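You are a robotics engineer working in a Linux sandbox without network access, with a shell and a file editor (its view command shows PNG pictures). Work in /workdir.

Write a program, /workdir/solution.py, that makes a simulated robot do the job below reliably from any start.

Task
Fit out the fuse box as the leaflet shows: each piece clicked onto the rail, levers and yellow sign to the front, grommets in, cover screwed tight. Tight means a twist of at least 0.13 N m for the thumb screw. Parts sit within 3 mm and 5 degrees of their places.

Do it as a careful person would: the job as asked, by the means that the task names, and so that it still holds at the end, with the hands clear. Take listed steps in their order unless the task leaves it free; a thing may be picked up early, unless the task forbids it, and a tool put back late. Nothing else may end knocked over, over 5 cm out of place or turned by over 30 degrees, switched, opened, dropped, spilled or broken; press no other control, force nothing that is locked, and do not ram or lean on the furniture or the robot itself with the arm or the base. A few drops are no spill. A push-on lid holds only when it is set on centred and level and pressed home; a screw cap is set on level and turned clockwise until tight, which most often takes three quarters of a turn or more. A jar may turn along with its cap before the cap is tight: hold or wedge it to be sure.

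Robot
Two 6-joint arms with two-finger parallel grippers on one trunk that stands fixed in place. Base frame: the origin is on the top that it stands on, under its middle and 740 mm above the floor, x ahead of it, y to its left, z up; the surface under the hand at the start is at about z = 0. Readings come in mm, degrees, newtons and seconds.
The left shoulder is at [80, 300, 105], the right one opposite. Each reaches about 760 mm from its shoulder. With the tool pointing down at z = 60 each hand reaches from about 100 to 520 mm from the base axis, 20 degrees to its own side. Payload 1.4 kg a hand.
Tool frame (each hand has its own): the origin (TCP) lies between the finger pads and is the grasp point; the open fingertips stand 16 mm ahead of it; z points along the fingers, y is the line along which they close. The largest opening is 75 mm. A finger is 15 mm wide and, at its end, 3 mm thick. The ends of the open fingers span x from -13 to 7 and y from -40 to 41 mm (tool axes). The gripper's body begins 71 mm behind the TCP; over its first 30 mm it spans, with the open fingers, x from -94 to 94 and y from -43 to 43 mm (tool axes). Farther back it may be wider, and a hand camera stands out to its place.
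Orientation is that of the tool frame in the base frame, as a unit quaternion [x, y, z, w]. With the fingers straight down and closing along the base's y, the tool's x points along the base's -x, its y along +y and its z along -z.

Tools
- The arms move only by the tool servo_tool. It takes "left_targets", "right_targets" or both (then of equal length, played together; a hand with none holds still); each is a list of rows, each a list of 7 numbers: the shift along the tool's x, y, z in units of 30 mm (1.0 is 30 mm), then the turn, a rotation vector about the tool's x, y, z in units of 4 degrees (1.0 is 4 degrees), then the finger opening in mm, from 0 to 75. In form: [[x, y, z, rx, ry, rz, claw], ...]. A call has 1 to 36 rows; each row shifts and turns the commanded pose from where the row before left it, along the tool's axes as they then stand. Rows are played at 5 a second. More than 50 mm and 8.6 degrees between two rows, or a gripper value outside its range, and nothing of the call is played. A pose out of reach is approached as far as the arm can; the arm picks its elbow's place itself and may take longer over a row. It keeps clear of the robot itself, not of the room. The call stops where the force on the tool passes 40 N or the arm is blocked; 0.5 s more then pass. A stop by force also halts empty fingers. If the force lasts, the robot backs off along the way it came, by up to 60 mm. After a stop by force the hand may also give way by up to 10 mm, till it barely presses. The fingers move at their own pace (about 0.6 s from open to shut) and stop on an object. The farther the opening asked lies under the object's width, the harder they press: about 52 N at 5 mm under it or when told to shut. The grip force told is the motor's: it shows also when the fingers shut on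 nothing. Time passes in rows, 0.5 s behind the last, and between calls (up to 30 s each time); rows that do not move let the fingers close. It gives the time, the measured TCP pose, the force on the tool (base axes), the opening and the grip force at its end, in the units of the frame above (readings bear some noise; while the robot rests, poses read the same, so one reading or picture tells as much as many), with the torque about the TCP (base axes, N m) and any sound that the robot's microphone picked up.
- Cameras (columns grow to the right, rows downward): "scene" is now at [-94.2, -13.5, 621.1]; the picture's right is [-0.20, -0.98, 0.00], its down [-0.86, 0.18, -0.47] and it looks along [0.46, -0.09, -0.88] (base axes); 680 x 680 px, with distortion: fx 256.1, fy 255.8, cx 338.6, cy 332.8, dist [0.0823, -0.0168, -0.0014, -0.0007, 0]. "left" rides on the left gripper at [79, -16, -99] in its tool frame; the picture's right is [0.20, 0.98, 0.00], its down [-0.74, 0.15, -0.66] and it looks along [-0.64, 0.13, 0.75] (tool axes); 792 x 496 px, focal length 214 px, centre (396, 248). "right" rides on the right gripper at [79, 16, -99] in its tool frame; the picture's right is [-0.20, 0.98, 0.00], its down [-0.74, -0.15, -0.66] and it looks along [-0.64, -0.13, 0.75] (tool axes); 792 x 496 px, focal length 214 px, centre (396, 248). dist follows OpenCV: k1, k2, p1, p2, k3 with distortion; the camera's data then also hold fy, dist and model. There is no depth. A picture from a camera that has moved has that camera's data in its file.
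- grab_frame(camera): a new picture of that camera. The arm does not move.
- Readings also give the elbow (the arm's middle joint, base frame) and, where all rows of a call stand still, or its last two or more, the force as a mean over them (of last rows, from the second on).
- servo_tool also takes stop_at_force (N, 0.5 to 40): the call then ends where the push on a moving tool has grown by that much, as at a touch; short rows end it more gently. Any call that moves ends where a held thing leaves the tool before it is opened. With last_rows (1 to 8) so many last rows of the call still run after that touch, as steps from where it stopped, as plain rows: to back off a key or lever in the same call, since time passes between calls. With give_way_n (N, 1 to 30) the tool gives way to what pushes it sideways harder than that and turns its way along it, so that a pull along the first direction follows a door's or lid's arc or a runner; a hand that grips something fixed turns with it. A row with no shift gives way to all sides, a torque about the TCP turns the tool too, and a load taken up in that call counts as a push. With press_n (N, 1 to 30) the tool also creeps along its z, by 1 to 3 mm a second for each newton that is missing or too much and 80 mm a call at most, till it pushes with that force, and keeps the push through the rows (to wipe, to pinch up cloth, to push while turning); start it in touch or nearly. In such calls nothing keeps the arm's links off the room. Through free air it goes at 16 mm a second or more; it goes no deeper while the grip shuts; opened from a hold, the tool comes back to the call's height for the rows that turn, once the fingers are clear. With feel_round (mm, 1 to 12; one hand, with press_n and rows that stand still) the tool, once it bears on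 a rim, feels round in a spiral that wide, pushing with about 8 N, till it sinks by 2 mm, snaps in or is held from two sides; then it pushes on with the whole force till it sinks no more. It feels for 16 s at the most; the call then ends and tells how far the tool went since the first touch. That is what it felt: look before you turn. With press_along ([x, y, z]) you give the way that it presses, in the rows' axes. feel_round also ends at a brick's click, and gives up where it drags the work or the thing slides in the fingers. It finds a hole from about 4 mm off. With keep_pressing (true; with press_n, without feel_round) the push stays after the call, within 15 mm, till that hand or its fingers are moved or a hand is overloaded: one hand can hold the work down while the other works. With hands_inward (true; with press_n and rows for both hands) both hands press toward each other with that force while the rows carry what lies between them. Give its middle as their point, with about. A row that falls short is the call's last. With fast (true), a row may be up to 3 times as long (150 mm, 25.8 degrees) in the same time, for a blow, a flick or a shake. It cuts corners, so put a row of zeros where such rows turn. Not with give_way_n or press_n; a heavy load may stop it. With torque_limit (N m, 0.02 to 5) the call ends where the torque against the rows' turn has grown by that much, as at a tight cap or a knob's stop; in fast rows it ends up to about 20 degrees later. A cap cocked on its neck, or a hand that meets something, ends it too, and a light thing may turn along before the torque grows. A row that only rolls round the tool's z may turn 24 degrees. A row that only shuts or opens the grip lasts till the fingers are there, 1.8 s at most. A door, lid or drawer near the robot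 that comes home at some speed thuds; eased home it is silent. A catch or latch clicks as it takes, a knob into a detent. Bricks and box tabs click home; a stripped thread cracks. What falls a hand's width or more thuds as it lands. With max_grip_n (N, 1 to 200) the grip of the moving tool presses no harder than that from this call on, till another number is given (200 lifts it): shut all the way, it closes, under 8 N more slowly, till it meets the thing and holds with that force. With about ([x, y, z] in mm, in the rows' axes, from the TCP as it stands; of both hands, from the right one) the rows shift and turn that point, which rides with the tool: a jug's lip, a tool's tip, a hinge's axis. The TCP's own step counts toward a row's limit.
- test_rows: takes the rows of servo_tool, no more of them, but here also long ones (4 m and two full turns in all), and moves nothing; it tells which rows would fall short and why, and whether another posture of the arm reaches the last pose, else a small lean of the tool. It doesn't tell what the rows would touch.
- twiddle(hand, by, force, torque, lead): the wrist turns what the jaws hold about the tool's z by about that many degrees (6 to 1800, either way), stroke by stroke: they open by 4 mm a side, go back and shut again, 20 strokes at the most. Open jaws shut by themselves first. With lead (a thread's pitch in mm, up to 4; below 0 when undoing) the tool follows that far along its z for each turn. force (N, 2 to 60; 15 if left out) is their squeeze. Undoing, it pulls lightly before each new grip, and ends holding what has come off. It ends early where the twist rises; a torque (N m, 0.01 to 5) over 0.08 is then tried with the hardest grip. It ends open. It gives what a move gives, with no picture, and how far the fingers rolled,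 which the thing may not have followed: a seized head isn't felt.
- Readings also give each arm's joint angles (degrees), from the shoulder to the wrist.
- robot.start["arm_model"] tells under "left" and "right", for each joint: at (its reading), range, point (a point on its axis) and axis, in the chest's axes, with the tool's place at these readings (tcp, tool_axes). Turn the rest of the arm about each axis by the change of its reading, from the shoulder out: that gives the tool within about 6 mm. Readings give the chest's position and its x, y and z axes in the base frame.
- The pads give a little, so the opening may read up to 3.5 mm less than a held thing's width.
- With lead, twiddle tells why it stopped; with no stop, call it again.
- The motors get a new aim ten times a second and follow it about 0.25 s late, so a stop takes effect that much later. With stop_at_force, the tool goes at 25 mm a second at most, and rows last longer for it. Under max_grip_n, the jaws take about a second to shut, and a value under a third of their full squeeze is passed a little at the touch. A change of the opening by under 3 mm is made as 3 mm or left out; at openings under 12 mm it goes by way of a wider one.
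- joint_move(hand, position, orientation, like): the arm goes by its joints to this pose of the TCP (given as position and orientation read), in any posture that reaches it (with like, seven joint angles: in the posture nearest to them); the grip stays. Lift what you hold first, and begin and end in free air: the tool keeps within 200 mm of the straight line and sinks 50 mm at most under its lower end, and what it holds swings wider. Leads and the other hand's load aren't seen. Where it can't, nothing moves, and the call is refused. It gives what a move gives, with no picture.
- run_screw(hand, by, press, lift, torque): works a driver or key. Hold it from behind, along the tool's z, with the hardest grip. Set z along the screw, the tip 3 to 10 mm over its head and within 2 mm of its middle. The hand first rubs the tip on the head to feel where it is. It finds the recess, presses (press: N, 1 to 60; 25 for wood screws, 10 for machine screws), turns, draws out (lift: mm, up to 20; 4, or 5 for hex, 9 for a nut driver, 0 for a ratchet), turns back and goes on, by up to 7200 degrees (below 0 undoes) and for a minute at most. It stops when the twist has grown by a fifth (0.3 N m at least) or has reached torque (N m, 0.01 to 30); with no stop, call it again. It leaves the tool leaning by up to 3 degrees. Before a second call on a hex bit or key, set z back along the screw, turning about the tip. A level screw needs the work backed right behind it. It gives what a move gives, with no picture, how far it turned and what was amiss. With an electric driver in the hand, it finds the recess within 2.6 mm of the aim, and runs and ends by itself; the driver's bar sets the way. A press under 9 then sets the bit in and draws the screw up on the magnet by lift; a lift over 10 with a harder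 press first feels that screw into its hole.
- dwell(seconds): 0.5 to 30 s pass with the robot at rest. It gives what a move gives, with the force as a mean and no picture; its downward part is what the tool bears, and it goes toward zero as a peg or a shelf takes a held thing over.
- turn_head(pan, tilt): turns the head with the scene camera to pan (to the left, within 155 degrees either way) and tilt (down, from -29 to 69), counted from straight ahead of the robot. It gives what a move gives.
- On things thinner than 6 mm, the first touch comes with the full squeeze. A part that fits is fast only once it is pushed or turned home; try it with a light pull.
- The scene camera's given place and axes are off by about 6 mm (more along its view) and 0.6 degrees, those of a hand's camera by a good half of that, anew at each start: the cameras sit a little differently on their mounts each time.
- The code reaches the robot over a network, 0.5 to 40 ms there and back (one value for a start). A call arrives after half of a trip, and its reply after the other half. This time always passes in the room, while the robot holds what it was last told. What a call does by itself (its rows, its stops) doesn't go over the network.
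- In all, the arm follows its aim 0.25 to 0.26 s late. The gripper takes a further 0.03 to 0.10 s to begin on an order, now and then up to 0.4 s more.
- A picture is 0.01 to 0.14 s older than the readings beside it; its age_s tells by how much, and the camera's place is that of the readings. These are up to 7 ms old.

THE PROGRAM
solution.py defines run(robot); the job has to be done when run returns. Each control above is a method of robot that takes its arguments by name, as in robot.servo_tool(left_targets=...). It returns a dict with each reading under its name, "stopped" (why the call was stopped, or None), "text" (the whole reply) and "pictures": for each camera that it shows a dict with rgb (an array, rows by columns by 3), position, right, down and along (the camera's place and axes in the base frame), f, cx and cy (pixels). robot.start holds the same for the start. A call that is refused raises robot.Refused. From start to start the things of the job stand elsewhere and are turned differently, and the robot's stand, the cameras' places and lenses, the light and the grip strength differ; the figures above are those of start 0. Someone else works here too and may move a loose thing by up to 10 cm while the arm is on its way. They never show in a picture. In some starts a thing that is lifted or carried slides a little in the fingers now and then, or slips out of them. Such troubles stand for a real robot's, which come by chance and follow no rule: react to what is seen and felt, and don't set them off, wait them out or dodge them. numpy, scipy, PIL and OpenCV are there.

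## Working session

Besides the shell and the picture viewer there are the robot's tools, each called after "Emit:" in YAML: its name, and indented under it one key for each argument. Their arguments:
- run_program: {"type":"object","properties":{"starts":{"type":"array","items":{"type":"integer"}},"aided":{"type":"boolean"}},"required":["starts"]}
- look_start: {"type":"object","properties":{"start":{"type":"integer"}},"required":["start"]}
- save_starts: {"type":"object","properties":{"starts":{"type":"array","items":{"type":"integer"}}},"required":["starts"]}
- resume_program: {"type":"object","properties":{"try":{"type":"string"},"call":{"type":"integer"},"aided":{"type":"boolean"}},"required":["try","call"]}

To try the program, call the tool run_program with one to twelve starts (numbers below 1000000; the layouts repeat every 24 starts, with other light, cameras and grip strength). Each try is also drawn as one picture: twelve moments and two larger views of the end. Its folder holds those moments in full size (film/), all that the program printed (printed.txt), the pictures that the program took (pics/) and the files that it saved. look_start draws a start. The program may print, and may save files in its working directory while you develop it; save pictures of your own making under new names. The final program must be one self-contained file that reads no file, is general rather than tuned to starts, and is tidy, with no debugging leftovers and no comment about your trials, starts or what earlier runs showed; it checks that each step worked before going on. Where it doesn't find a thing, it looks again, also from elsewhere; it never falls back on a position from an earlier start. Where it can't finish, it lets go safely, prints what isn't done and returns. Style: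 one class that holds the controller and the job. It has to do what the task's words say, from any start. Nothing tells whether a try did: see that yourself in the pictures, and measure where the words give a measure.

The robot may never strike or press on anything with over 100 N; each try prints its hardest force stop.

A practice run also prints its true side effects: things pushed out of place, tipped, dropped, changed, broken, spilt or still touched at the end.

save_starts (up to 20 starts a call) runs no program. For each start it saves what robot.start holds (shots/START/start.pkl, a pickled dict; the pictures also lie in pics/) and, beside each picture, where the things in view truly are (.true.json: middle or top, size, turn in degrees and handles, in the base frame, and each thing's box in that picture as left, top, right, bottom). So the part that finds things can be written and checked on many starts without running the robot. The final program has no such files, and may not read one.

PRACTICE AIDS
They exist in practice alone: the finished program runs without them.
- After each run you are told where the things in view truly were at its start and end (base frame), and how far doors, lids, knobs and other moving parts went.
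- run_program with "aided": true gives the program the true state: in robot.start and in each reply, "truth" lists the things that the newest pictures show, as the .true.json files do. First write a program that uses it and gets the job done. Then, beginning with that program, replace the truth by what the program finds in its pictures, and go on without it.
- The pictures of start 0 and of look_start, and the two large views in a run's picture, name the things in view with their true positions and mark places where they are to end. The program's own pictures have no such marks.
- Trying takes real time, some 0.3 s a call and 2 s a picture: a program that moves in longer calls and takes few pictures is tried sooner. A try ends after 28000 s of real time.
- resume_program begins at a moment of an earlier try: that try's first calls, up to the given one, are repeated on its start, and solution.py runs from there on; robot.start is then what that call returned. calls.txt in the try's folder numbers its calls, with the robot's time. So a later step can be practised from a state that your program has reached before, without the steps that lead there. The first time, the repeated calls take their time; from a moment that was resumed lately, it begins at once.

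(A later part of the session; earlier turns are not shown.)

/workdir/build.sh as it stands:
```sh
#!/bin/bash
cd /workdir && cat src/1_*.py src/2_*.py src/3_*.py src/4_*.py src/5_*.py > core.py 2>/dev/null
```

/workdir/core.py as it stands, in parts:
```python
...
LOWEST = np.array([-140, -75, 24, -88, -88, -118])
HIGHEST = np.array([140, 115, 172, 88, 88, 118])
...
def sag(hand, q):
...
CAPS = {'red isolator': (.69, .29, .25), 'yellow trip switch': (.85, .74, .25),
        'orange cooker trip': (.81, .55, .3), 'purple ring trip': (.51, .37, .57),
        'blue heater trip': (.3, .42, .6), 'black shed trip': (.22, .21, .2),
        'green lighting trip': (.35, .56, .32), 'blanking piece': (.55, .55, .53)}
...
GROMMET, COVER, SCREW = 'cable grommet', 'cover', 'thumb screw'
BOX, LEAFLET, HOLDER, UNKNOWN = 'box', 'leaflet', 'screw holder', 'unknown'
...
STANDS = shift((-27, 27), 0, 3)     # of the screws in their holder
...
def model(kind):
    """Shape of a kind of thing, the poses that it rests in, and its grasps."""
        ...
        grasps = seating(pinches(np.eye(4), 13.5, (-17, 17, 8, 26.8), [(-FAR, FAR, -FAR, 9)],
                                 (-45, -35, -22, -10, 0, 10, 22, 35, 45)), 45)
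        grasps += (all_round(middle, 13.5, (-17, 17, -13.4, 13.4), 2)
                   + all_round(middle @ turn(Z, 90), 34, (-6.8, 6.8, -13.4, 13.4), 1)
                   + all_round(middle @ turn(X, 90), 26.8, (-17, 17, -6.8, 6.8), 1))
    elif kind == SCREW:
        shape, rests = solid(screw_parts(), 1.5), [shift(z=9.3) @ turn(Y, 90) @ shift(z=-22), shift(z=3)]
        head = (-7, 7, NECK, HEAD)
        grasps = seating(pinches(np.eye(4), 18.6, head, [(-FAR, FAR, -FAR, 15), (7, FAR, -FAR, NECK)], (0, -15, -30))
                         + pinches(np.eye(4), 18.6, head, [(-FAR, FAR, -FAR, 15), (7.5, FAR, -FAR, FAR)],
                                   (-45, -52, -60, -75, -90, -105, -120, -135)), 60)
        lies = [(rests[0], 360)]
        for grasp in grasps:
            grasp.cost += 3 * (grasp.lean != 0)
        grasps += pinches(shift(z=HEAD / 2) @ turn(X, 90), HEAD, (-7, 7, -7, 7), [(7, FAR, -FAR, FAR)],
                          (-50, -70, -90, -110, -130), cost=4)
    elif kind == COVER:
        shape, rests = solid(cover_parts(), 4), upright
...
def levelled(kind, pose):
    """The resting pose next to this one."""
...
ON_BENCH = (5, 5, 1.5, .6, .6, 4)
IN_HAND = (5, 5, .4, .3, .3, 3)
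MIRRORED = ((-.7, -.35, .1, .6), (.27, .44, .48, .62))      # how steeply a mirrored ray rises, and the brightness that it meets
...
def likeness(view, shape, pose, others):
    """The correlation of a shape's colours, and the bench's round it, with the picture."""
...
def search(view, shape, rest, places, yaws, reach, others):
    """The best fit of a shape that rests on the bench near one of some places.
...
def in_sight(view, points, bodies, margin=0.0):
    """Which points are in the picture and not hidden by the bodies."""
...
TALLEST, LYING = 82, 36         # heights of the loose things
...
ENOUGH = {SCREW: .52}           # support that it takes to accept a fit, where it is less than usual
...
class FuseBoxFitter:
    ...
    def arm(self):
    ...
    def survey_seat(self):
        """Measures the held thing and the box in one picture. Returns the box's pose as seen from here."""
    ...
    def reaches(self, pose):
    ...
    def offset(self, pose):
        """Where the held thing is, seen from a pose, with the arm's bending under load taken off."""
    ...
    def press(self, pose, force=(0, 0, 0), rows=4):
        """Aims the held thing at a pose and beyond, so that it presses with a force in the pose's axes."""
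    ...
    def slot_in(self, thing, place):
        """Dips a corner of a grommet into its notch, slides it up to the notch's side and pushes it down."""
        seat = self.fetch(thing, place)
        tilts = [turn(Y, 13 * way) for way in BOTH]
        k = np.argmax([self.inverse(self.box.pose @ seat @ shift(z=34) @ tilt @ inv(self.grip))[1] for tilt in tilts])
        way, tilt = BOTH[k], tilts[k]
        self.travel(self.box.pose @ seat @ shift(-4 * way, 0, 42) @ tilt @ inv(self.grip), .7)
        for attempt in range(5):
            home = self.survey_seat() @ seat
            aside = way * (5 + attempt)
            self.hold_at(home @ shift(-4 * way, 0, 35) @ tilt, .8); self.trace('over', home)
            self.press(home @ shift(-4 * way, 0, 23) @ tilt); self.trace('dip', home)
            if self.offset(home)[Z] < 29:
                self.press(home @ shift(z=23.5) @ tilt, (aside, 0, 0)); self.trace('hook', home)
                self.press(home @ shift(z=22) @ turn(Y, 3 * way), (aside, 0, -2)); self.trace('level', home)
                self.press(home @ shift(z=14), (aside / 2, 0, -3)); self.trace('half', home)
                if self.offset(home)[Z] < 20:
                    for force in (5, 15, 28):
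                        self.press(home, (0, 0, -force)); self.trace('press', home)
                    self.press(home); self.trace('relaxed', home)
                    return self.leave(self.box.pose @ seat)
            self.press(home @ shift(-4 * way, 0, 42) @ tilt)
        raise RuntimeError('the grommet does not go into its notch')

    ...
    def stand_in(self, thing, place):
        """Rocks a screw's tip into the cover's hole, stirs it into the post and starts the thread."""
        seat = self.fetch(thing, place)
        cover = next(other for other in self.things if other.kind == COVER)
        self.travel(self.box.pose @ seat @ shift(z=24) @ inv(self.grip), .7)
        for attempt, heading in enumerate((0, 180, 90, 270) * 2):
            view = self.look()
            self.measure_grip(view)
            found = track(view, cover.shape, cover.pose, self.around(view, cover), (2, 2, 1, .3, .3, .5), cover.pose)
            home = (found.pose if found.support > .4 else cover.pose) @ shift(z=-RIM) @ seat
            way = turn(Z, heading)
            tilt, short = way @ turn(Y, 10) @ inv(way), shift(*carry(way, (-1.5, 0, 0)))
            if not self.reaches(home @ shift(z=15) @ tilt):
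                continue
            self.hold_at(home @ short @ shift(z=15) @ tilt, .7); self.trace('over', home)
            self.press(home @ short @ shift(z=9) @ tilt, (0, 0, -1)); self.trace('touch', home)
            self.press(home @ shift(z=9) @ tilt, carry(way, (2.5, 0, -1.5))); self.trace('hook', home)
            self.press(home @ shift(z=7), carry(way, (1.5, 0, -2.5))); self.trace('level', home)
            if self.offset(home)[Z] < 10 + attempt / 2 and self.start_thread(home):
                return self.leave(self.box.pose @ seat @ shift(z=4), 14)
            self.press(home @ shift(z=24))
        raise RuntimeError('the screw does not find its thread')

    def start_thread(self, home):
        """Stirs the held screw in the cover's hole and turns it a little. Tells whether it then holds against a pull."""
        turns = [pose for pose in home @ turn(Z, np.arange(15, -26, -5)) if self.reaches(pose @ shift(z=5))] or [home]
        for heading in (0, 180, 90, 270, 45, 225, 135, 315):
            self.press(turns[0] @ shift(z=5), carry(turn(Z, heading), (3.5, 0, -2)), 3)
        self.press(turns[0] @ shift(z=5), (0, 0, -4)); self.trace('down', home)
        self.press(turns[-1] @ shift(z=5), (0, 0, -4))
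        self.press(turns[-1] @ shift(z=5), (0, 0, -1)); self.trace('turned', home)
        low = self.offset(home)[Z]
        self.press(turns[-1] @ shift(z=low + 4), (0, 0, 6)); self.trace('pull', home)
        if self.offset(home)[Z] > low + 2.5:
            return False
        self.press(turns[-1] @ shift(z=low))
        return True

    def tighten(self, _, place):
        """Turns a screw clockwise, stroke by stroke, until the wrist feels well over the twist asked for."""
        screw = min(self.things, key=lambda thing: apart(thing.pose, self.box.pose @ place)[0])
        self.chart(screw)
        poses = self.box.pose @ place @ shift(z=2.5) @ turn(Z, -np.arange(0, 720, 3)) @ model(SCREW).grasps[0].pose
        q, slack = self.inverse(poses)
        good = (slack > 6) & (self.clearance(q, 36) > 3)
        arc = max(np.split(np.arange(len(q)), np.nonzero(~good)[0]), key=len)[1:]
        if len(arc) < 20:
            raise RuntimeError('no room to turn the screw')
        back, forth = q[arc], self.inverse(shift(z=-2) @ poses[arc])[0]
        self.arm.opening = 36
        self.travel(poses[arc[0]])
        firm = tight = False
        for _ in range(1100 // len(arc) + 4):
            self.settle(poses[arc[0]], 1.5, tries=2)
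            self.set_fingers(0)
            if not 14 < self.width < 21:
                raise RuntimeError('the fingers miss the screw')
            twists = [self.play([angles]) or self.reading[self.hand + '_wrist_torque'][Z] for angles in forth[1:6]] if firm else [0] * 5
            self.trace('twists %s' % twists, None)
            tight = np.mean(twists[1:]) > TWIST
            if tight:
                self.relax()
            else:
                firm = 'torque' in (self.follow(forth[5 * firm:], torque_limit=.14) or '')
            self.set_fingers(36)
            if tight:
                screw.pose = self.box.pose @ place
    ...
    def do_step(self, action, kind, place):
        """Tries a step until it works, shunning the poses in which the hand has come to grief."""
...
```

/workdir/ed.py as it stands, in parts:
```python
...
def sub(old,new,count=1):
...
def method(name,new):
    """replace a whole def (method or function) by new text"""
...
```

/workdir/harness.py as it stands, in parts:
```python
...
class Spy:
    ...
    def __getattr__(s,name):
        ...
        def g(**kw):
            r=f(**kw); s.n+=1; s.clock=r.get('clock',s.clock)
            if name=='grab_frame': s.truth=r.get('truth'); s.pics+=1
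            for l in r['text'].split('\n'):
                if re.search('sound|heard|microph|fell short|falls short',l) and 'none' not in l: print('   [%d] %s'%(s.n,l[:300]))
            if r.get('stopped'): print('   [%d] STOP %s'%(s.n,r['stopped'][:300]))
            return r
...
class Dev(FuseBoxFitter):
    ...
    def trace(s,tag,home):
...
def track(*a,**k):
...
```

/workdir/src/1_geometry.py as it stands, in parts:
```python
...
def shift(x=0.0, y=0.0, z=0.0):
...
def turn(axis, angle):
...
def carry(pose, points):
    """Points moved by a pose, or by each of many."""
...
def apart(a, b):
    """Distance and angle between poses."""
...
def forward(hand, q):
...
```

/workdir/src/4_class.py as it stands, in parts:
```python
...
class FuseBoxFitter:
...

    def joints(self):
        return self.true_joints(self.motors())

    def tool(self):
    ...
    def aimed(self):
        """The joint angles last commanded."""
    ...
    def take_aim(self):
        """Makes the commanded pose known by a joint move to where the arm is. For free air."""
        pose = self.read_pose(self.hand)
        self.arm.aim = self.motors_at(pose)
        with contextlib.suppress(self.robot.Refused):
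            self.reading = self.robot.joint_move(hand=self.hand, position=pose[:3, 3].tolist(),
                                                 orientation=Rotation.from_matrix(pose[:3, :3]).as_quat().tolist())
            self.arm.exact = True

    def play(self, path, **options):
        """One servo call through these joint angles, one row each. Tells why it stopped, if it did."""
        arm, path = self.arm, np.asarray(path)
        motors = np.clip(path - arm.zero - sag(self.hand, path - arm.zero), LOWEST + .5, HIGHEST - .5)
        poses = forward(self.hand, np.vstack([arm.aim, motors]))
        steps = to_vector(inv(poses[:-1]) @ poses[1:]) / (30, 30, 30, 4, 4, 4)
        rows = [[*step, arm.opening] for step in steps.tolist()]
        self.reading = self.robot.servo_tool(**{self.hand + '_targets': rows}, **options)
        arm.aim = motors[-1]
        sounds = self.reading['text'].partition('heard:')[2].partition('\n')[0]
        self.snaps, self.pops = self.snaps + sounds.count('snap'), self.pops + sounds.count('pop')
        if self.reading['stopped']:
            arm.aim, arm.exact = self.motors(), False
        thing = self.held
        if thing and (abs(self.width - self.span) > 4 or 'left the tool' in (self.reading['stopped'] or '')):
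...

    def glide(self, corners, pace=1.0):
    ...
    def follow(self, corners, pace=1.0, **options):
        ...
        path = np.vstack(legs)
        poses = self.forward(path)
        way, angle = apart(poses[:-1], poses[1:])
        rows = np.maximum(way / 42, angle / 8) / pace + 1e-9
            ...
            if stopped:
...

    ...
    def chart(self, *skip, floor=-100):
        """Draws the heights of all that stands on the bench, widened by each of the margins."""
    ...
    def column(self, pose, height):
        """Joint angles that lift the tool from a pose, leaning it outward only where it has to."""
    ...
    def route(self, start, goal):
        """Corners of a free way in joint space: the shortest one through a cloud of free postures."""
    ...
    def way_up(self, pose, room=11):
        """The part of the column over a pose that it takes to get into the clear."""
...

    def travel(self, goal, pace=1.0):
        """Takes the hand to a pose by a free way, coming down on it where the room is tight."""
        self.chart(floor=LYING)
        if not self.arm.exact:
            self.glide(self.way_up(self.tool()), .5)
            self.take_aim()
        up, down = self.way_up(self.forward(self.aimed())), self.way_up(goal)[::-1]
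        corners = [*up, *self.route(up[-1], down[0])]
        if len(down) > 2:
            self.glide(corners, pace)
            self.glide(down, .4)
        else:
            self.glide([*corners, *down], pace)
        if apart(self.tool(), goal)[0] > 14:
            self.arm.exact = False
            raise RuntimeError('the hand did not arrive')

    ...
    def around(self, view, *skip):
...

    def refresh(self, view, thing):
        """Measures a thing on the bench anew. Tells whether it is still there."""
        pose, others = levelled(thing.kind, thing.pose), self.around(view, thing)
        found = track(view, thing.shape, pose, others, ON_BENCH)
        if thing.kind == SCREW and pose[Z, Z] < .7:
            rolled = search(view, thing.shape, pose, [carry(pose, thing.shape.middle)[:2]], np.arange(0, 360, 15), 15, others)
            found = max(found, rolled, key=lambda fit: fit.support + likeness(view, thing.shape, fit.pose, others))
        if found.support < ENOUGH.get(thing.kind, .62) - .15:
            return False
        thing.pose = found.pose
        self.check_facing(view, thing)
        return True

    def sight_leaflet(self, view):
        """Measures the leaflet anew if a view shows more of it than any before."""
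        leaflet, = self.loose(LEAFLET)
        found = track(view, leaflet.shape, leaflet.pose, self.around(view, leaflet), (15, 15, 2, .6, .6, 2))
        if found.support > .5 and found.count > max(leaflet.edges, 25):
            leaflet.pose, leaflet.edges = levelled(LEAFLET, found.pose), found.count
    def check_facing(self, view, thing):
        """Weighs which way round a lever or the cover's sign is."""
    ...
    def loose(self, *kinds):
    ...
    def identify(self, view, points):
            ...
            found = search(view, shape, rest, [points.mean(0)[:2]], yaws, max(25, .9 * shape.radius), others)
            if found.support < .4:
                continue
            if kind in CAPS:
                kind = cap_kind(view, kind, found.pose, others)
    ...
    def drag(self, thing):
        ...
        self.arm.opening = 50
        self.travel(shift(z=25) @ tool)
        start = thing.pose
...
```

```bash
cd /workdir && python - <<'EOF'
from ed import *
sub("""    def joints(self):
""","""    def motors_for(self, q):
        return np.clip(q - self.arm.zero - sag(self.hand, q - self.arm.zero), LOWEST + .5, HIGHEST - .5)

    def joints(self):
""")
sub("""        arm, path = self.arm, np.asarray(path)
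        motors = np.clip(path - arm.zero - sag(self.hand, path - arm.zero), LOWEST + .5, HIGHEST - .5)
""","""        arm, motors = self.arm, self.motors_for(np.asarray(path))
""")
sub("""        poses = self.forward(path)
        way, angle""","""        poses = forward(self.hand, self.motors_for(path))
        way, angle""")
method('travel','''
    def travel(self, goal, pace=1.0):
        """Takes the hand to a pose by a free way, coming down on it where the room is tight."""
        self.chart(floor=LYING)
        if not self.arm.exact:
            self.glide(self.way_up(self.tool()), .5)
            self.take_aim()
        up, down = self.way_up(self.forward(self.aimed())), self.way_up(goal)[::-1]
        self.glide([*up, *self.route(up[-1], down[0])], pace)
        self.take_aim()
        if len(down) > 1 or apart(self.tool(), goal)[0] > 3:
            self.glide(down, .4)
        if apart(self.tool(), goal)[0] > 14:
            self.arm.exact = False
            raise RuntimeError('the hand did not arrive')
''')
sub('''"""Makes the commanded pose known by a joint move to where the arm is. For free air."""''','''"""Makes the commanded pose known, as it drifts over many rows, by a joint move to where the arm is. For free air."""''')
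s=open('harness.py').read()
s=s.replace("if re.search('sound|heard|microph|fell short|falls short',l) and 'none' not in l:","if name in('servo_tool','joint_move') and l and not re.match('clock|left|right|chest|head |stopped',l):")
open('harness.py','w').write(s)
EOF
./build.sh; grep -n "CHECKPOINT s6" -A200 runs/038_start19/log.txt | sed -n '/final/,/click in/p' | cut -c1-140 | sed 's/  */ /g' | grep -v "against\|touch\|hook" | head -40; python - <<'EOF'
import glob,re,collections
use=collections.Counter(); slip=collections.Counter(); per=collections.Counter()
for f in glob.glob('/workdir/runs/03[458]_start*/log.txt'):
    last=None
    for l in open(f):
        m=re.search(r'plan (.*?) (left|right) cost \S+ lean (\S+) w (\S+) (final)?',l)
        if m: last=('wide' if m[1] in('red isolator','yellow trip switch') else m[1] if m[1] in('cable grommet','cover','thumb screw') else 'piece',float(m[4]),'F' if m[5] else '')
        if ' grip ' in l and last and last[-1]!='x': use[last]+=1; last=last+('x',)
        if 'slipped out' in l and last: slip[last[:3]]+=1; per[f.split('/')[3]]+=1
print([(k,n,slip[k]) for k,n in sorted(use.items())]); print(per)
EOF
```

```text
213-380 t708 plan black shed trip left cost 4.5 lean 12 w 45 final 0.1s
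214-382 t712 #63 see black shed trip True 0.78 moved [ 1.1 0.5 0.1 -0.1 -0.2 0.5] facing 5.4 TRUE [199.0, 703.0, 35.0] y23 t0 err [ 3.6 -
215-382 t712 #63 see blanking piece True 0.92 moved [ 0.3 1.9 -0.7 -0.2 0.4 0.2] facing 0.0 TRUE [248.0, 739.0, 31.0] y-94 t0 err [ 4.3 
216-393 t727 #64 grip 0.57 n98 [-1.5 0.3 -0.3 -0.1 1.1 0. ] w 44.4
217-393 t727 #64 box 0.98 n186 [-0.1 0.7 0. 0.1 -0.1 0.2]
218-394 t730 beside [-6.8 -4.5 17.4 2.7 -0.3 -0.1] lag [ 0.5 -3.2 1.2] F [1.3, 0.6, -0.2] w 44.4
222-398 t735 level [ 3.2 0.5 1.6 0. -1.3 -0.2] lag [10.8 -2.4 -3.5] F [-3.8, -0.2, 3.8] w 44.4
223- [404] STOP stopped in row 3 (left hand): the force on the tool passed its limit at 40 N (the readings are from after the stop); the c
224-404 t743 pressed [ 3.5 -0.1 -1.8 -0.5 -1.1 0.1] lag [0. 0. 0.] F [0.0, -0.6, 4.0] w 44.4
225-405 t744 relaxed [ 2.4 -0.2 -1.8 -0.5 -1. 0.1] lag [-0.3 0.9 1.6] F [1.2, -1.1, 1.5] w 44.4
226-407 t746 #65 grip 0.60 n100 [-1. 0.2 -1. -0. 0.3 0. ] w 44.4
227-407 t746 #65 box 0.98 n187 [-0.6 0.7 0.1 0.1 -0.1 0.2]
228-408 t749 beside [-2.8 -9. 11.2 1.3 -0.6 -0. ] lag [3.3 0.6 7.2] F [0.1, -0.3, -0.5] w 44.4
232-412 t754 level [ 3.6 0.5 0.7 0.3 -1. 0.1] lag [11.1 -1.7 -2.5] F [-5.4, 1.3, 7.0] w 44.4
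233- [417] STOP stopped in row 3 (left hand): the force on the tool passed its limit at 41 N (the readings are from after the stop); the c
234- [418] STOP stopped in row 4 (left hand): the force on the tool passed its limit at 45 N (the readings are from after the stop); the c
235-418 t762 pressed [ 2.3 0.3 -0.6 -0. -0.7 0.3] lag [0. 0. 0.] F [-1.2, -0.2, 3.6] w 44.4
236-419 t763 relaxed [ 1.8 0.6 -0.4 0. -0.7 0.1] lag [-0.5 0.7 0.4] F [0.2, 0.2, 3.5] w 44.4
237-421 t764 #66 grip 0.54 n87 [ 0.1 0.1 -0.1 -0. -0.5 0. ] w 44.4
238-421 t764 #66 box 0.98 n187 [-0.5 0.6 0.3 0.1 -0.1 0.3]
239-422 t767 beside [ -1.5 -10.1 11.3 1.1 -0.8 0. ] lag [4.1 1.7 7. ] F [1.6, 1.0, -1.0] w 44.4
243-426 t772 level [ 3.3 0.8 1. 0.5 -1.2 0. ] lag [11.1 -2.2 -2.7] F [-3.3, 2.1, 7.0] w 44.4
244- [431] STOP stopped in row 3 (left hand): the force on the tool passed its limit at 42 N (the readings are from after the stop); the c
245- [432] STOP stopped in row 4 (left hand): the force on the tool passed its limit at 49 N (the readings are from after the stop); the c
246-432 t780 pressed [ 2.5 0.2 -0.7 -0.1 -0.7 0.2] lag [0. 0. 0.] F [0.2, -1.5, 4.4] w 44.4
247-433 t782 relaxed [ 2.9 0.3 -0.6 -0.1 -0.8 0.2] lag [-0.4 1.7 0.5] F [-1.5, 0.1, 3.3] w 44.4
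248-435 t783 #67 grip 0.51 n86 [-0. -0. 0. -0. 0.1 0.1] w 44.4
249-435 t783 #67 box 0.97 n189 [-0.7 0.8 0.8 0.1 -0.1 0.3]
250-436 t786 beside [-1.9 -9.7 11.7 1. -0.6 0.2] lag [3.7 1.5 6.6] F [2.1, -1.0, -0.7] w 44.4
254-440 t791 level [ 3.3 0.3 0.3 0.2 -1.1 -0.1] lag [11.3 -1.9 -2. ] F [-2.4, 0.8, 5.5] w 44.4
255- [445] STOP stopped in row 3 (left hand): the force on the tool passed its limit at 41 N (the readings are from after the stop); the c
256- [446] STOP stopped in row 4 (left hand): the force on the tool passed its limit at 46 N (the readings are from after the stop); the c
257-446 t799 pressed [ 3.1 -0.2 -1.4 -0.3 -0.7 0.1] lag [0. 0. 0.] F [-1.3, -1.0, 3.9] w 44.4
258-447 t800 relaxed [ 2. -0.3 -1.3 -0.3 -0.6 0.4] lag [0. 1.1 1.2] F [-0.7, -0.4, 1.7] w 44.4
259-Trying again: the black shed trip does not click in.
264-459 t821 plan black shed trip left cost 5.6 lean -12 w 45 final 0.2s
265-461 t823 #70 see black shed trip True 0.78 moved [ 0.1 0.2 -0.8 0.1 0.2 0.4] facing 5.7 TRUE [405.0, 345.0, 35.0] y-1 t0 err [ 6.1 
266-461 t823 #70 see green lighting trip True 0.93 moved [ 0.2 2.2 -0.1 0.5 -0.1 -0.3] facing 5.0 TRUE [431.0, 459.0, 9.0] y-152 t90 err [
267-472 t839 #71 grip 0.66 n114 [ 0. 0.3 2.3 -0. 0.6 0.1] w 44.4
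268-472 t839 #71 box 0.86 n333 [-0.1 0.5 -0.1 0.1 0.1 0.3]
[(('cable grommet', 13.5, 'F'), 62, 0), (('cable grommet', 34.0, ''), 3, 0), (('cover', 12.0, 'F'), 19, 1), (('piece', 17.4, ''), 1, 0), (('piece', 44.0, ''), 28, 0), (('piece', 45.0, ''), 214, 8), (('piece', 45.0, 'F'), 158, 3), (('thumb screw', 18.6, ''), 1, 0), (('thumb screw', 18.6, 'F'), 42, 2), (('thumb screw', 31.0, ''), 5, 0), (('wide', 44.0, ''), 7, 1), (('wide', 45.0, ''), 74, 1), (('wide', 45.0, 'F'), 50, 2)]
Counter({'035_start15': 4, '034_start2': 3, '038_start20': 2, '035_start2': 2, '035_start20': 2, '038_start8': 2, '035_start12': 1, '035_start4': 1, '038_start10': 1})
```

```bash
cd /workdir && python ov.py 38:20 115 auto; sed -n 1,40p ov.py
```

```text
"""overlay viewer: ov.py RUN[:start] k,k,k [crop|auto] """
import sys,pickle,glob
from core import *
from mont import mont
def folder(run):
    a=str(run).split(':'); return glob.glob('/workdir/runs/%03d_*%s'%(int(a[0]),'start'+a[1] if len(a)>1 else ''))[0]
def load(run,k):
    f=folder(run); m=pickle.load(open(f+'/log/%03d.pkl'%k,'rb')); im=cv2.imread(f+'/log/%03d.png'%k)[:,:,::-1].astype('f4')/255
    v=Record(image=np.ascontiguousarray(im),pose=m['pose'],focal=m['focal'],centre=m['centre'],size=np.array(im.shape[1::-1]),valid=cv2.erode(im.any(2).astype('u1'),np.ones((11,11),'u1'))>0,slopes={},tool=m['tool'],meta=m,k=k)
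    v.own=[(gripper(m['hand'],round(m['width'])),m['tool'])] if m['tool'] is not None else []
    if 'reading' in m:
        f=object.__new__(FuseBoxFitter); f.reading=m['reading']; f.arms={h:Record(stand=a,zero=z) for h,(a,z) in m['arms'].items()}
        v.own=v.own+f.robot_bodies(m['cam'])
    return v
def bodies(v,skip=None):
    T=list(v.meta['things'])
    if skip is not None:
        c=[i for i,t in enumerate(T) if t[0]==skip[0]]
        if c: T.pop(min(c,key=lambda i:norm(T[i][1][:3,3]-skip[1][:3,3])))
    return v.own+[(model(k).shape,p) for k,p,_ in T]
def draw(v,fits=None,crop=None,size=(860,540),gamma=.75,label=''):
    fits=v.meta['fits'] if fits is None else fits; P=[]
    for k,p in fits:
        e=outline(v,model(k).shape,p,bodies(v,(k,p)))
        if len(e.points):
            o,w=probe(v,e,2); P.append((e.pixels,(w>.3)&(abs(o)<.8),k))
    if crop=='auto' and P:
        u=min(P,key=lambda p:model(p[2]).shape.radius)[0]; c=(u.min(0)+u.max(0))/2; h=np.maximum((u.max(0)-u.min(0))/2+25,(64,40)); crop=(*np.maximum(c-h,0).astype(int),*np.minimum(c+h,v.size).astype(int))
    elif crop in(None,'auto'): crop=(0,0,*v.size)
    x0,y0,x1,y1=crop; s=min(size[0]/(x1-x0),size[1]/(y1-y0))
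    z=(np.clip(cv2.resize(v.image[y0:y1,x0:x1,::-1],None,fx=s,fy=s,interpolation=cv2.INTER_CUBIC),0,1)**gamma*255).astype('u1')
    for u,g,_ in P:
        for p,ok in zip(u,g): cv2.circle(z,tuple((((p-(x0,y0)+.5)*s-.5)*16).astype(int).tolist()),14,(0,255,0) if ok else (0,0,255),-1,cv2.LINE_AA,4)
    cv2.putText(z,'%d %s'%(v.k,label),(3,16),0,.6,(0,255,255),2); return z
if __name__=='__main__':
    ks=[int(k) for k in sys.argv[2].split(',')]; crop=sys.argv[3] if len(sys.argv)>3 else None
    if crop and ',' in crop: crop=tuple(map(int,crop.split(',')))
    cols=2 if len(ks)<5 else 3
    mont([draw(load(sys.argv[1],k),crop=crop,size=(800,500) if cols==2 else (560,350),fits=[] if len(sys.argv)>4 else None) for k in ks],'v/a.png',min(cols,len(ks)))
```

View /workdir/v/a.png

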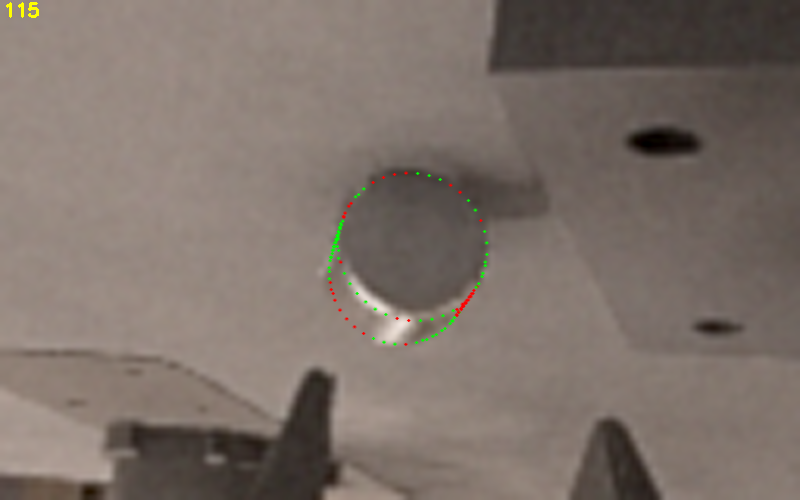

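```bash
cd /workdir && python - <<'EOF'
from ed import *
method('refresh','''
    def refresh(self, view, thing):
        """Measures a thing on the bench anew. Tells whether it is still there."""
        shape, pose, spread = thing.shape, levelled(thing.kind, thing.pose), ON_BENCH
        for holder in self.loose(HOLDER) if thing.kind == SCREW and pose[Z, Z] > .7 else ():
            ways = apart(holder.pose @ STANDS, pose)[0]
            if ways.min() < 10 and self.refresh(view, holder):
                pose[:3, 3], spread = (holder.pose @ STANDS)[ways.argmin(), :3, 3], IN_HOLDER
        others = self.around(view, thing)
        fits = [track(view, shape, pose, others, spread)]
        if thing.kind == SCREW and pose[Z, Z] < .7:
            fits.append(search(view, shape, pose, [carry(pose, shape.middle)[:2]], np.arange(0, 360, 15), 15, others))
        fits = [found for found in fits if found.support > ENOUGH.get(thing.kind, .62) - .15]
        if fits:
            thing.pose = max(fits, key=lambda found: found.support + max(likeness(view, shape, found.pose, others), .3)).pose
            self.check_facing(view, thing)
        return bool(fits)
''')
sub("IN_HAND = (5,","IN_HOLDER = (.8, .8, .8, .6, .6, .1)\nIN_HAND = (5,")
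sub("self.travel(shift(z=25) @ tool)","self.travel(self.forward(self.column(tool, 25)[-1]))")
EOF
./build.sh; sed -n '/CHECKPOINT s[01] /,$p' runs/039_start1/log.txt | cut -c1-130 | sed 's/  */ /g' | grep -v "#.* box" | head -32; echo; grep -B7 -A3 "^Trying" runs/039_start8/log.txt | cut -c1-170 | sed 's/  */ /g' | head -30
```

```text
126 t288 half [-1.3 -1.3 17.6 -0.3 1.2 0.1] lag [ -3.9 -21.9 -14.4] F [-0.7, 3.9, 2.7] w 13.0
127 t290 press [-0.3 -1.6 1.2 -0.4 -0.2 -0. ] lag [ -5.3 -7. -11.8] F [1.7, -0.3, 5.9] w 13.0
128 t291 press [-1.2 -1.9 1.4 -0.1 0.2 0.1] lag [-19.2 -20.7 -30.9] F [2.7, 2.5, 15.0] w 13.0
129 t292 press [-3.2 -5.8 -1.4 -1.1 0.4 0.3] lag [-36.8 -40.4 -48.6] F [-0.4, 2.6, 24.7] w 13.0
130 t294 relaxed [ 0.3 -0.3 1.6 0.1 -0.3 -0.1] lag [ 0.3 0. -1.6] F [1.8, 0.3, 0.8] w 13.0
132 t297 CHECKPOINT s15 call 132
132 t297 plan cable grommet left cost inf lean -45 w 13.5 [ 87.1 608. 0. ] ypr[53.9 0. 0. ] 1.7s
Trying again: the cable grommet is out of reach.
132 t297 RECOVER cable grommet held False w 25.1 tool [359.6 388.6 97.2]
133 t297 truth [([449.0, -86.0, 13.0], -139.0, 0), ([359.0, 410.0, 56.0], 90.0, 0)]
136 t307 #35 see black shed trip True 0.96 moved [-0.3 -1.6 0.8 0.1 0.1 0.2] facing 21.9 TRUE [287.0, 687.0, 9.0] y-94 t90 err [ 0.8 6.7 -0.4]
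136 t307 #35 see green lighting trip True 0.88 moved [ 0.2 -1.9 0.1 0. 0.1 0.1] facing 14.9 TRUE [302.0, 814.0, 9.0] y-109 t90 err [ 0.5 7.2 -0.4]
136 t307 #35 see orange cooker trip True 0.97 moved [ 0.1 -0.7 -1.3 -0. -0.4 0.1] facing 6.0 TRUE [85.0, 741.0, 9.0] y-160 t90 err [ 0.3 6.3 -0.4]
136 t307 #35 see yellow trip switch True 0.96 moved [ 0.2 1.9 -1. 0.2 0. -0.2] facing 0.9 TRUE [146.0, 873.0, 18.0] y99 t90 err [ 0.4 5.8 -0.4]
136 t307 #35 id [124.1 764.7] 13 -> cable grommet | oran 0.98/244/0.89/0.0 cabl 0.67/62/0.58/0.7
136 t307 plan cable grommet left cost inf lean -45 w 13.5 [ 43.4 633.9 0. ] ypr[14.7 0. 0. ] 1.8s
Trying again: the cable grommet is out of reach.
136 t307 RECOVER cable grommet held False w 45.0 tool [191. 704.5 172. ]
137 t307 truth [([449.0, -86.0, 13.0], -139.0, 0), ([359.0, 410.0, 56.0], 90.0, 0)]
140 t321 #37 see orange cooker trip True 0.95 moved [ 0.3 0.5 1.5 0.2 -0.2 0.1] facing 9.2 TRUE [85.0, 741.0, 9.0] y-160 t90 err [-1.3 6.1 -0.3]
```

```bash
cd /workdir && grep -n "> cable grommet" runs/039_start8/log.txt | cut -c1-150; grep -n "map cable" runs/039_start8/log.txt; grep -h "> cable grommet" runs/038_start*/log.txt | sed -E 's/.*\] ([0-9]+) -> .*cabl ([^ ]+).*/\1:\2/' | tr '\n' ' '; python ov.py 39:8 35 300,60,700,310; sed -n '/stock call/,/RECOVER/p' runs/039_start1/log.txt | grep -v "#.* box\|touch" | cut -c1-110 | sed 's/  */ /g' | tail -28
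```

```text
15:41 t72 #18 id [293.  -89.2] 82 -> cable grommet | cabl 0.97/233/0.86/1.0 cabl 0.55/138/0.64/1.0 cabl 0.61/134/0.72/1.0 thum 0.71/100/0.09/0.6
54:59 t196 #27 id [334.3 686.9] 20 -> cable grommet | blac 0.80/190/0.30/0.0 cabl 0.71/71/0.74/0.8 thum 0.50/55/0.53/0.1
126:136 t307 #35 id [124.1 764.7] 13 -> cable grommet | oran 0.98/244/0.89/0.0 cabl 0.67/62/0.58/0.7
136:145 t334 #39 id [452.7 -76. ] 60 -> cable grommet | cabl 0.96/203/0.91/1.0 cabl 0.54/120/0.49/0.9 cabl 0.82/198/0.88/1.0
61:  map cable gr err [4.  4.5 0.2] [73.4 -0.1 -0.1] | y-107 t0 f0.0
71:  map cable gr err [ 33.3 797.4  -6.3] [-2.6  0.  90. ] | y-107 t0 f0.0
149:0.64/90/0.49/0.9 145:0.47/95/0.64/0.9 27:0.63/32/0.69/0.8 166:0.41/86/0.67/1.0 147:0.49/101/0.73/1.0 108:0.58/72/0.60/1.0 175:0.48/106/0.64/0.9 209:0.44/84/0.63/0.8 62:0.81/54/0.85/1.0 216:0.66/103/0.62/0.9 159:0.48/71/0.65/0.9 73:0.53/107/0.59/0.8 64:0.59/109/0.76/1.0 199:0.68/139/0.68/0.7 163:0.78/112/0.62/1.0 12:0.65/56/0.68/0.8 439:0.55/128/0.61/0.4 116:0.60/67/0.50/0.9 260:0.42/49/0.63/0.8 56:0.46/101/0.74/1.0 85:0.55/97/0.72/0.9 83:0.41/61/0.65/1.0 21:0.56/32/0.55/0.1 18:0.54/46/0.84/1.0 19:0.48/88/0.53/1.0 16:0.47/56/0.67/1.0 72:0.66/85/0.65/1.0 48:0.55/69/0.56/0.9 28:0.55/50/0.63/1.0 14:0.59/50/0.71/1.0 112:0.49/97/0.78/1.0 94:0.59/94/0.62/0.9 12:0.77/55/0.79/0.8 13:0.70/59/0.65/0.6 94 t241 level [ 5.1 -0.7 27.2 -0.9 -4.9 0.1] lag [ -4.2 -21.1 -4.2] F [0.0, 4.7, 3.9] w 13.2
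95 t242 half [ 3.7 -1.5 28.1 -1.2 -0.9 0.5] lag [ -4.5 -9.9 -16.8] F [1.3, 3.6, 11.6] w 13.0
97 t244 #27 grip 0.78 n71 [-0.4 0.1 0.7 -0.1 -0.1 0.1] w 13.0
103 t250 over [ 4.7 -2.4 35.7 -0.7 -12.8 0.2] lag [-1.9 1. 0.9] F [2.6, -0.5, 0.3] w 13.0
104 t251 dip [ 4.2 -2.1 25.3 -0.4 -13. 0.1] lag [-1.9 -0.2 -2.3] F [0.7, -0.4, 4.2] w 13.0
105 t252 hook [ 6.8 -1.6 25.2 -0.2 -14. 0.4] lag [ -4.3 -30. -0. ] F [-0.9, 8.2, 2.0] w 13.0
106 t254 level [ 6. -0.4 26.3 -0.5 -4.9 0.1] lag [ -4.9 -25.7 -2.3] F [-2.3, 5.2, 3.5] w 13.0
107 t255 half [ 4.6 -1.4 27.2 -1.3 -1.3 0.3] lag [ -4.6 -12.5 -15.4] F [-0.5, 5.2, 11.2] w 13.0
109 t256 #28 grip 0.77 n70 [-0.1 0. 0.2 -0.1 -0.2 0. ] w 13.0
112 t260 over [ 3.4 -0.9 34.9 -0.3 -12.6 0. ] lag [-1.7 0.1 2.9] F [1.3, 0.3, 0.0] w 13.0
113 t262 dip [ 3.8 -1.5 25.3 -0.1 -12.8 -0. ] lag [-1.7 -0. -2.4] F [2.3, 1.3, 3.6] w 13.0
114 t263 hook [ 7.1 -1.2 24.9 -0. -14. 0.7] lag [ -4.4 -34.3 0.8] F [-2.5, 8.7, 0.6] w 13.0
115 t264 level [ 6.8 1. 23.3 -0. -5.2 0.6] lag [ -4. -30.1 1.8] F [-1.8, 6.4, 2.8] w 13.0
116 t266 half [ 4.9 0.5 23.8 -0.5 -1.8 0.5] lag [ -3.2 -14.3 -11.7] F [-1.2, 4.6, 9.5] w 13.0
118 t267 #29 grip 0.77 n70 [-0. 0. 0.1 -0. -0.1 0. ] w 13.0
123 t272 over [ 3.5 0.1 35.1 0. -12.8 0.2] lag [-1. 1. 0.9] F [1.8, 0.7, 0.6] w 13.0
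124 t273 dip [ 3.8 -1.3 25.4 -0.4 -13. 0.1] lag [-1.2 0.2 -2.3] F [-5.2, -1.1, -2.0] w 13.0
125 t275 hook [ 7.7 -1.7 24.8 -0.3 -14.5 0.6] lag [ -5.2 -38.3 1.4] F [2.4, 11.1, 4.6] w 13.0
126 t276 level [ 7. 0.7 23.2 -0. -5.7 0.4] lag [ -4.9 -33.7 3. ] F [-1.4, 7.5, 2.2] w 13.0
127 t277 half [ 4.9 0.7 23.9 -0.6 -1.6 0.3] lag [ -3.5 -16.3 -11.2] F [-3.1, 3.0, 8.6] w 13.0
129 t279 #30 grip 0.78 n70 [ 0. 0. 0.1 -0. -0.2 0. ] w 13.0
132 t282 over [ 3.9 -0.1 35. 0.3 -12.7 0. ] lag [-0.1 1.4 3.7] F [-1.4, -1.4, -1.0] w 13.0
133 t284 dip [ 4.4 -1.7 25.6 -0.3 -13. -0.1] lag [-1.7 -0.4 -2.6] F [-2.5, -1.1, 1.0] w 13.0
134 t285 hook [ 8. -1.7 25.1 -0.4 -14.6 0.3] lag [ -5.7 -42.5 1.9] F [2.7, 11.0, 4.7] w 13.0
135 t287 level [ 7.2 -0.5 25.9 -0.6 -5.5 -0. ] lag [ -6.6 -37.9 1.8] F [-2.6, 8.3, 4.5] w 13.0
136 t288 half [ 4.9 -1. 27. -1. -1.9 0. ] lag [ -5.3 -18.2 -13.6] F [-0.7, 4.9, 9.7] w 13.0
Trying again: the grommet does not go into its notch.
137 t289 RECOVER cable grommet held True w 13.0 tool [360.2 303.8 110. ]
```

View /workdir/v/a.png

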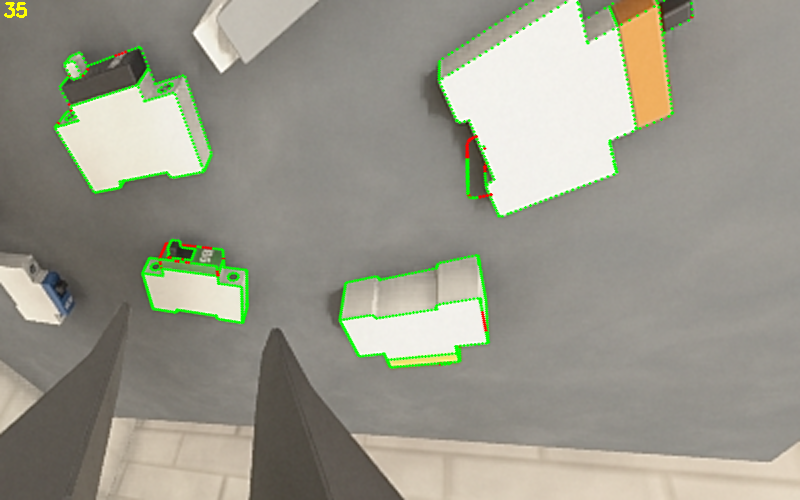

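```bash
cd /workdir && python - <<'EOF'
from ed import *
sub("""            if found.support < .4:
                continue
            if kind in CAPS:""","""            shown = in_sight(view, carry(found.pose, shape.corners), others).mean()
            if found.support < .4 or shown < .65 and kind in (GROMMET, SCREW):
                continue
            if kind in CAPS:""")
sub("""        for attempt in range(5):
            home = self.survey_seat() @ seat
            aside = way * (5 + attempt)
""","""        for across in (0, 0, 1.3, -1.3, 2.5, -2.5):
            home = self.survey_seat() @ seat @ shift(y=across)
            aside = way * 6
""")
method('start_thread','''
    def start_thread(self, home):
        """Stirs the held screw in the cover's hole and turns it a little. Tells whether it then holds against a pull."""
        turns = [pose for pose in home @ turn(Z, np.arange(15, -26, -5)) if self.reaches(pose @ shift(z=5))] or [home]
        for heading in (0, 180, 90, 270, 45, 225, 135, 315):
            self.press(turns[0] @ shift(z=5), carry(turn(Z, heading), (3.5, 0, -2)), 3)
            if norm(self.offset(home)[:2]) > 9:
                self.trace('astray', home)
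                return False
        self.press(turns[0] @ shift(z=5), (0, 0, -4)); self.trace('down', home)
        self.press(turns[-1] @ shift(z=5), (0, 0, -4))
        self.press(turns[-1] @ shift(z=5), (0, 0, -1)); self.trace('turned', home)
        *aside, low = self.offset(home)[:3]
        self.press(turns[-1] @ shift(z=low + 4), (0, 0, 6)); self.trace('pull', home)
        if norm(aside) > 5 or self.offset(home)[Z] > low + 2.5:
            return False
        self.press(turns[-1] @ shift(z=low))
        return True
''')
sub("""        screw = min(self.things, key=lambda thing: apart(thing.pose, self.box.pose @ place)[0])
        self.chart(screw)
""","""        def standing():
            return [thing for thing in self.things if thing.kind == SCREW and apart(thing.pose, self.box.pose @ place)[0] < 9]

        if not standing():
            self.do_step(self.stand_in, SCREW, place)
        screw, = standing()
        self.chart(screw)
""")
sub("""            if not 14 < self.width < 21:
                raise RuntimeError('the fingers miss the screw')
""","""            if not 14 < self.width < 21:
                self.things = self.others(*[screw] * (self.width < 5))
                raise RuntimeError('the fingers miss the screw')
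""")
sub("""(0, -15, -30))
                         + pinches""","""(0, -15, -30))
                         + pinches""")
EOF
./build.sh; python - <<'EOF'
from harness import *
for g in model(SCREW).grasps: print(g.lean,g.seats,round(g.cost,1),carry(inv(g.pose),np.array([[0,0,19.],[0,0,31.]]))[:,::2].ravel(),end=' | ')
EOF
```

```text
0 True 0.9 [-2.5 13.  -2.5  1. ] | 0 True 0.9 [ 0.5 12.   0.5  0. ] | -15 True 3.9 [-0.4 14.1 -3.5  2.5] | -15 True 3.9 [-2.8 14.3  0.3  2.7] | -30 True 4.0 [ 3.3 13.7 -2.7  3.3] | -30 True 3.9 [-5.5 12.4  0.5  2. ] | -45 True 4.1 [ 2.5 15.2 -6.   6.7] | -45 True 4.3 [-2.5 15.2  6.   6.7] | -52 True 4.1 [ 3.2 14.6 -6.2  7.2] | -52 True 4.3 [-4.8 15.8  4.7  8.4] | -60 True 4.1 [ 4.1 13.9 -6.3  7.9] | -75 False 4.1 [ 4.2 11.5 -7.4  8.4] | -90 False 3.9 [ 4.   8.5 -8.   8.5] | -50 False 4.9 [-6.  8. -6.  8.] | -50 False 5.1 [ 3.  10.6  3.  10.6] | -70 False 4.9 [-3.6  9.9 -3.6  9.9] | -70 False 5.0 [ 0.3 11.1  0.3 11.1] | -90 False 4.9 [-1.  9. -1.  9.] | -90 False 4.9 [-0.5  9.  -0.5  9. ] | -110 False 5.0 [ 0.3 11.1  0.3 11.1] | -110 False 4.9 [-3.6  9.9 -3.6  9.9] | -130 False 5.1 [ 3.  10.6  3.  10.6] | -130 False 4.9 [-6.  8. -6.  8.] | 
```

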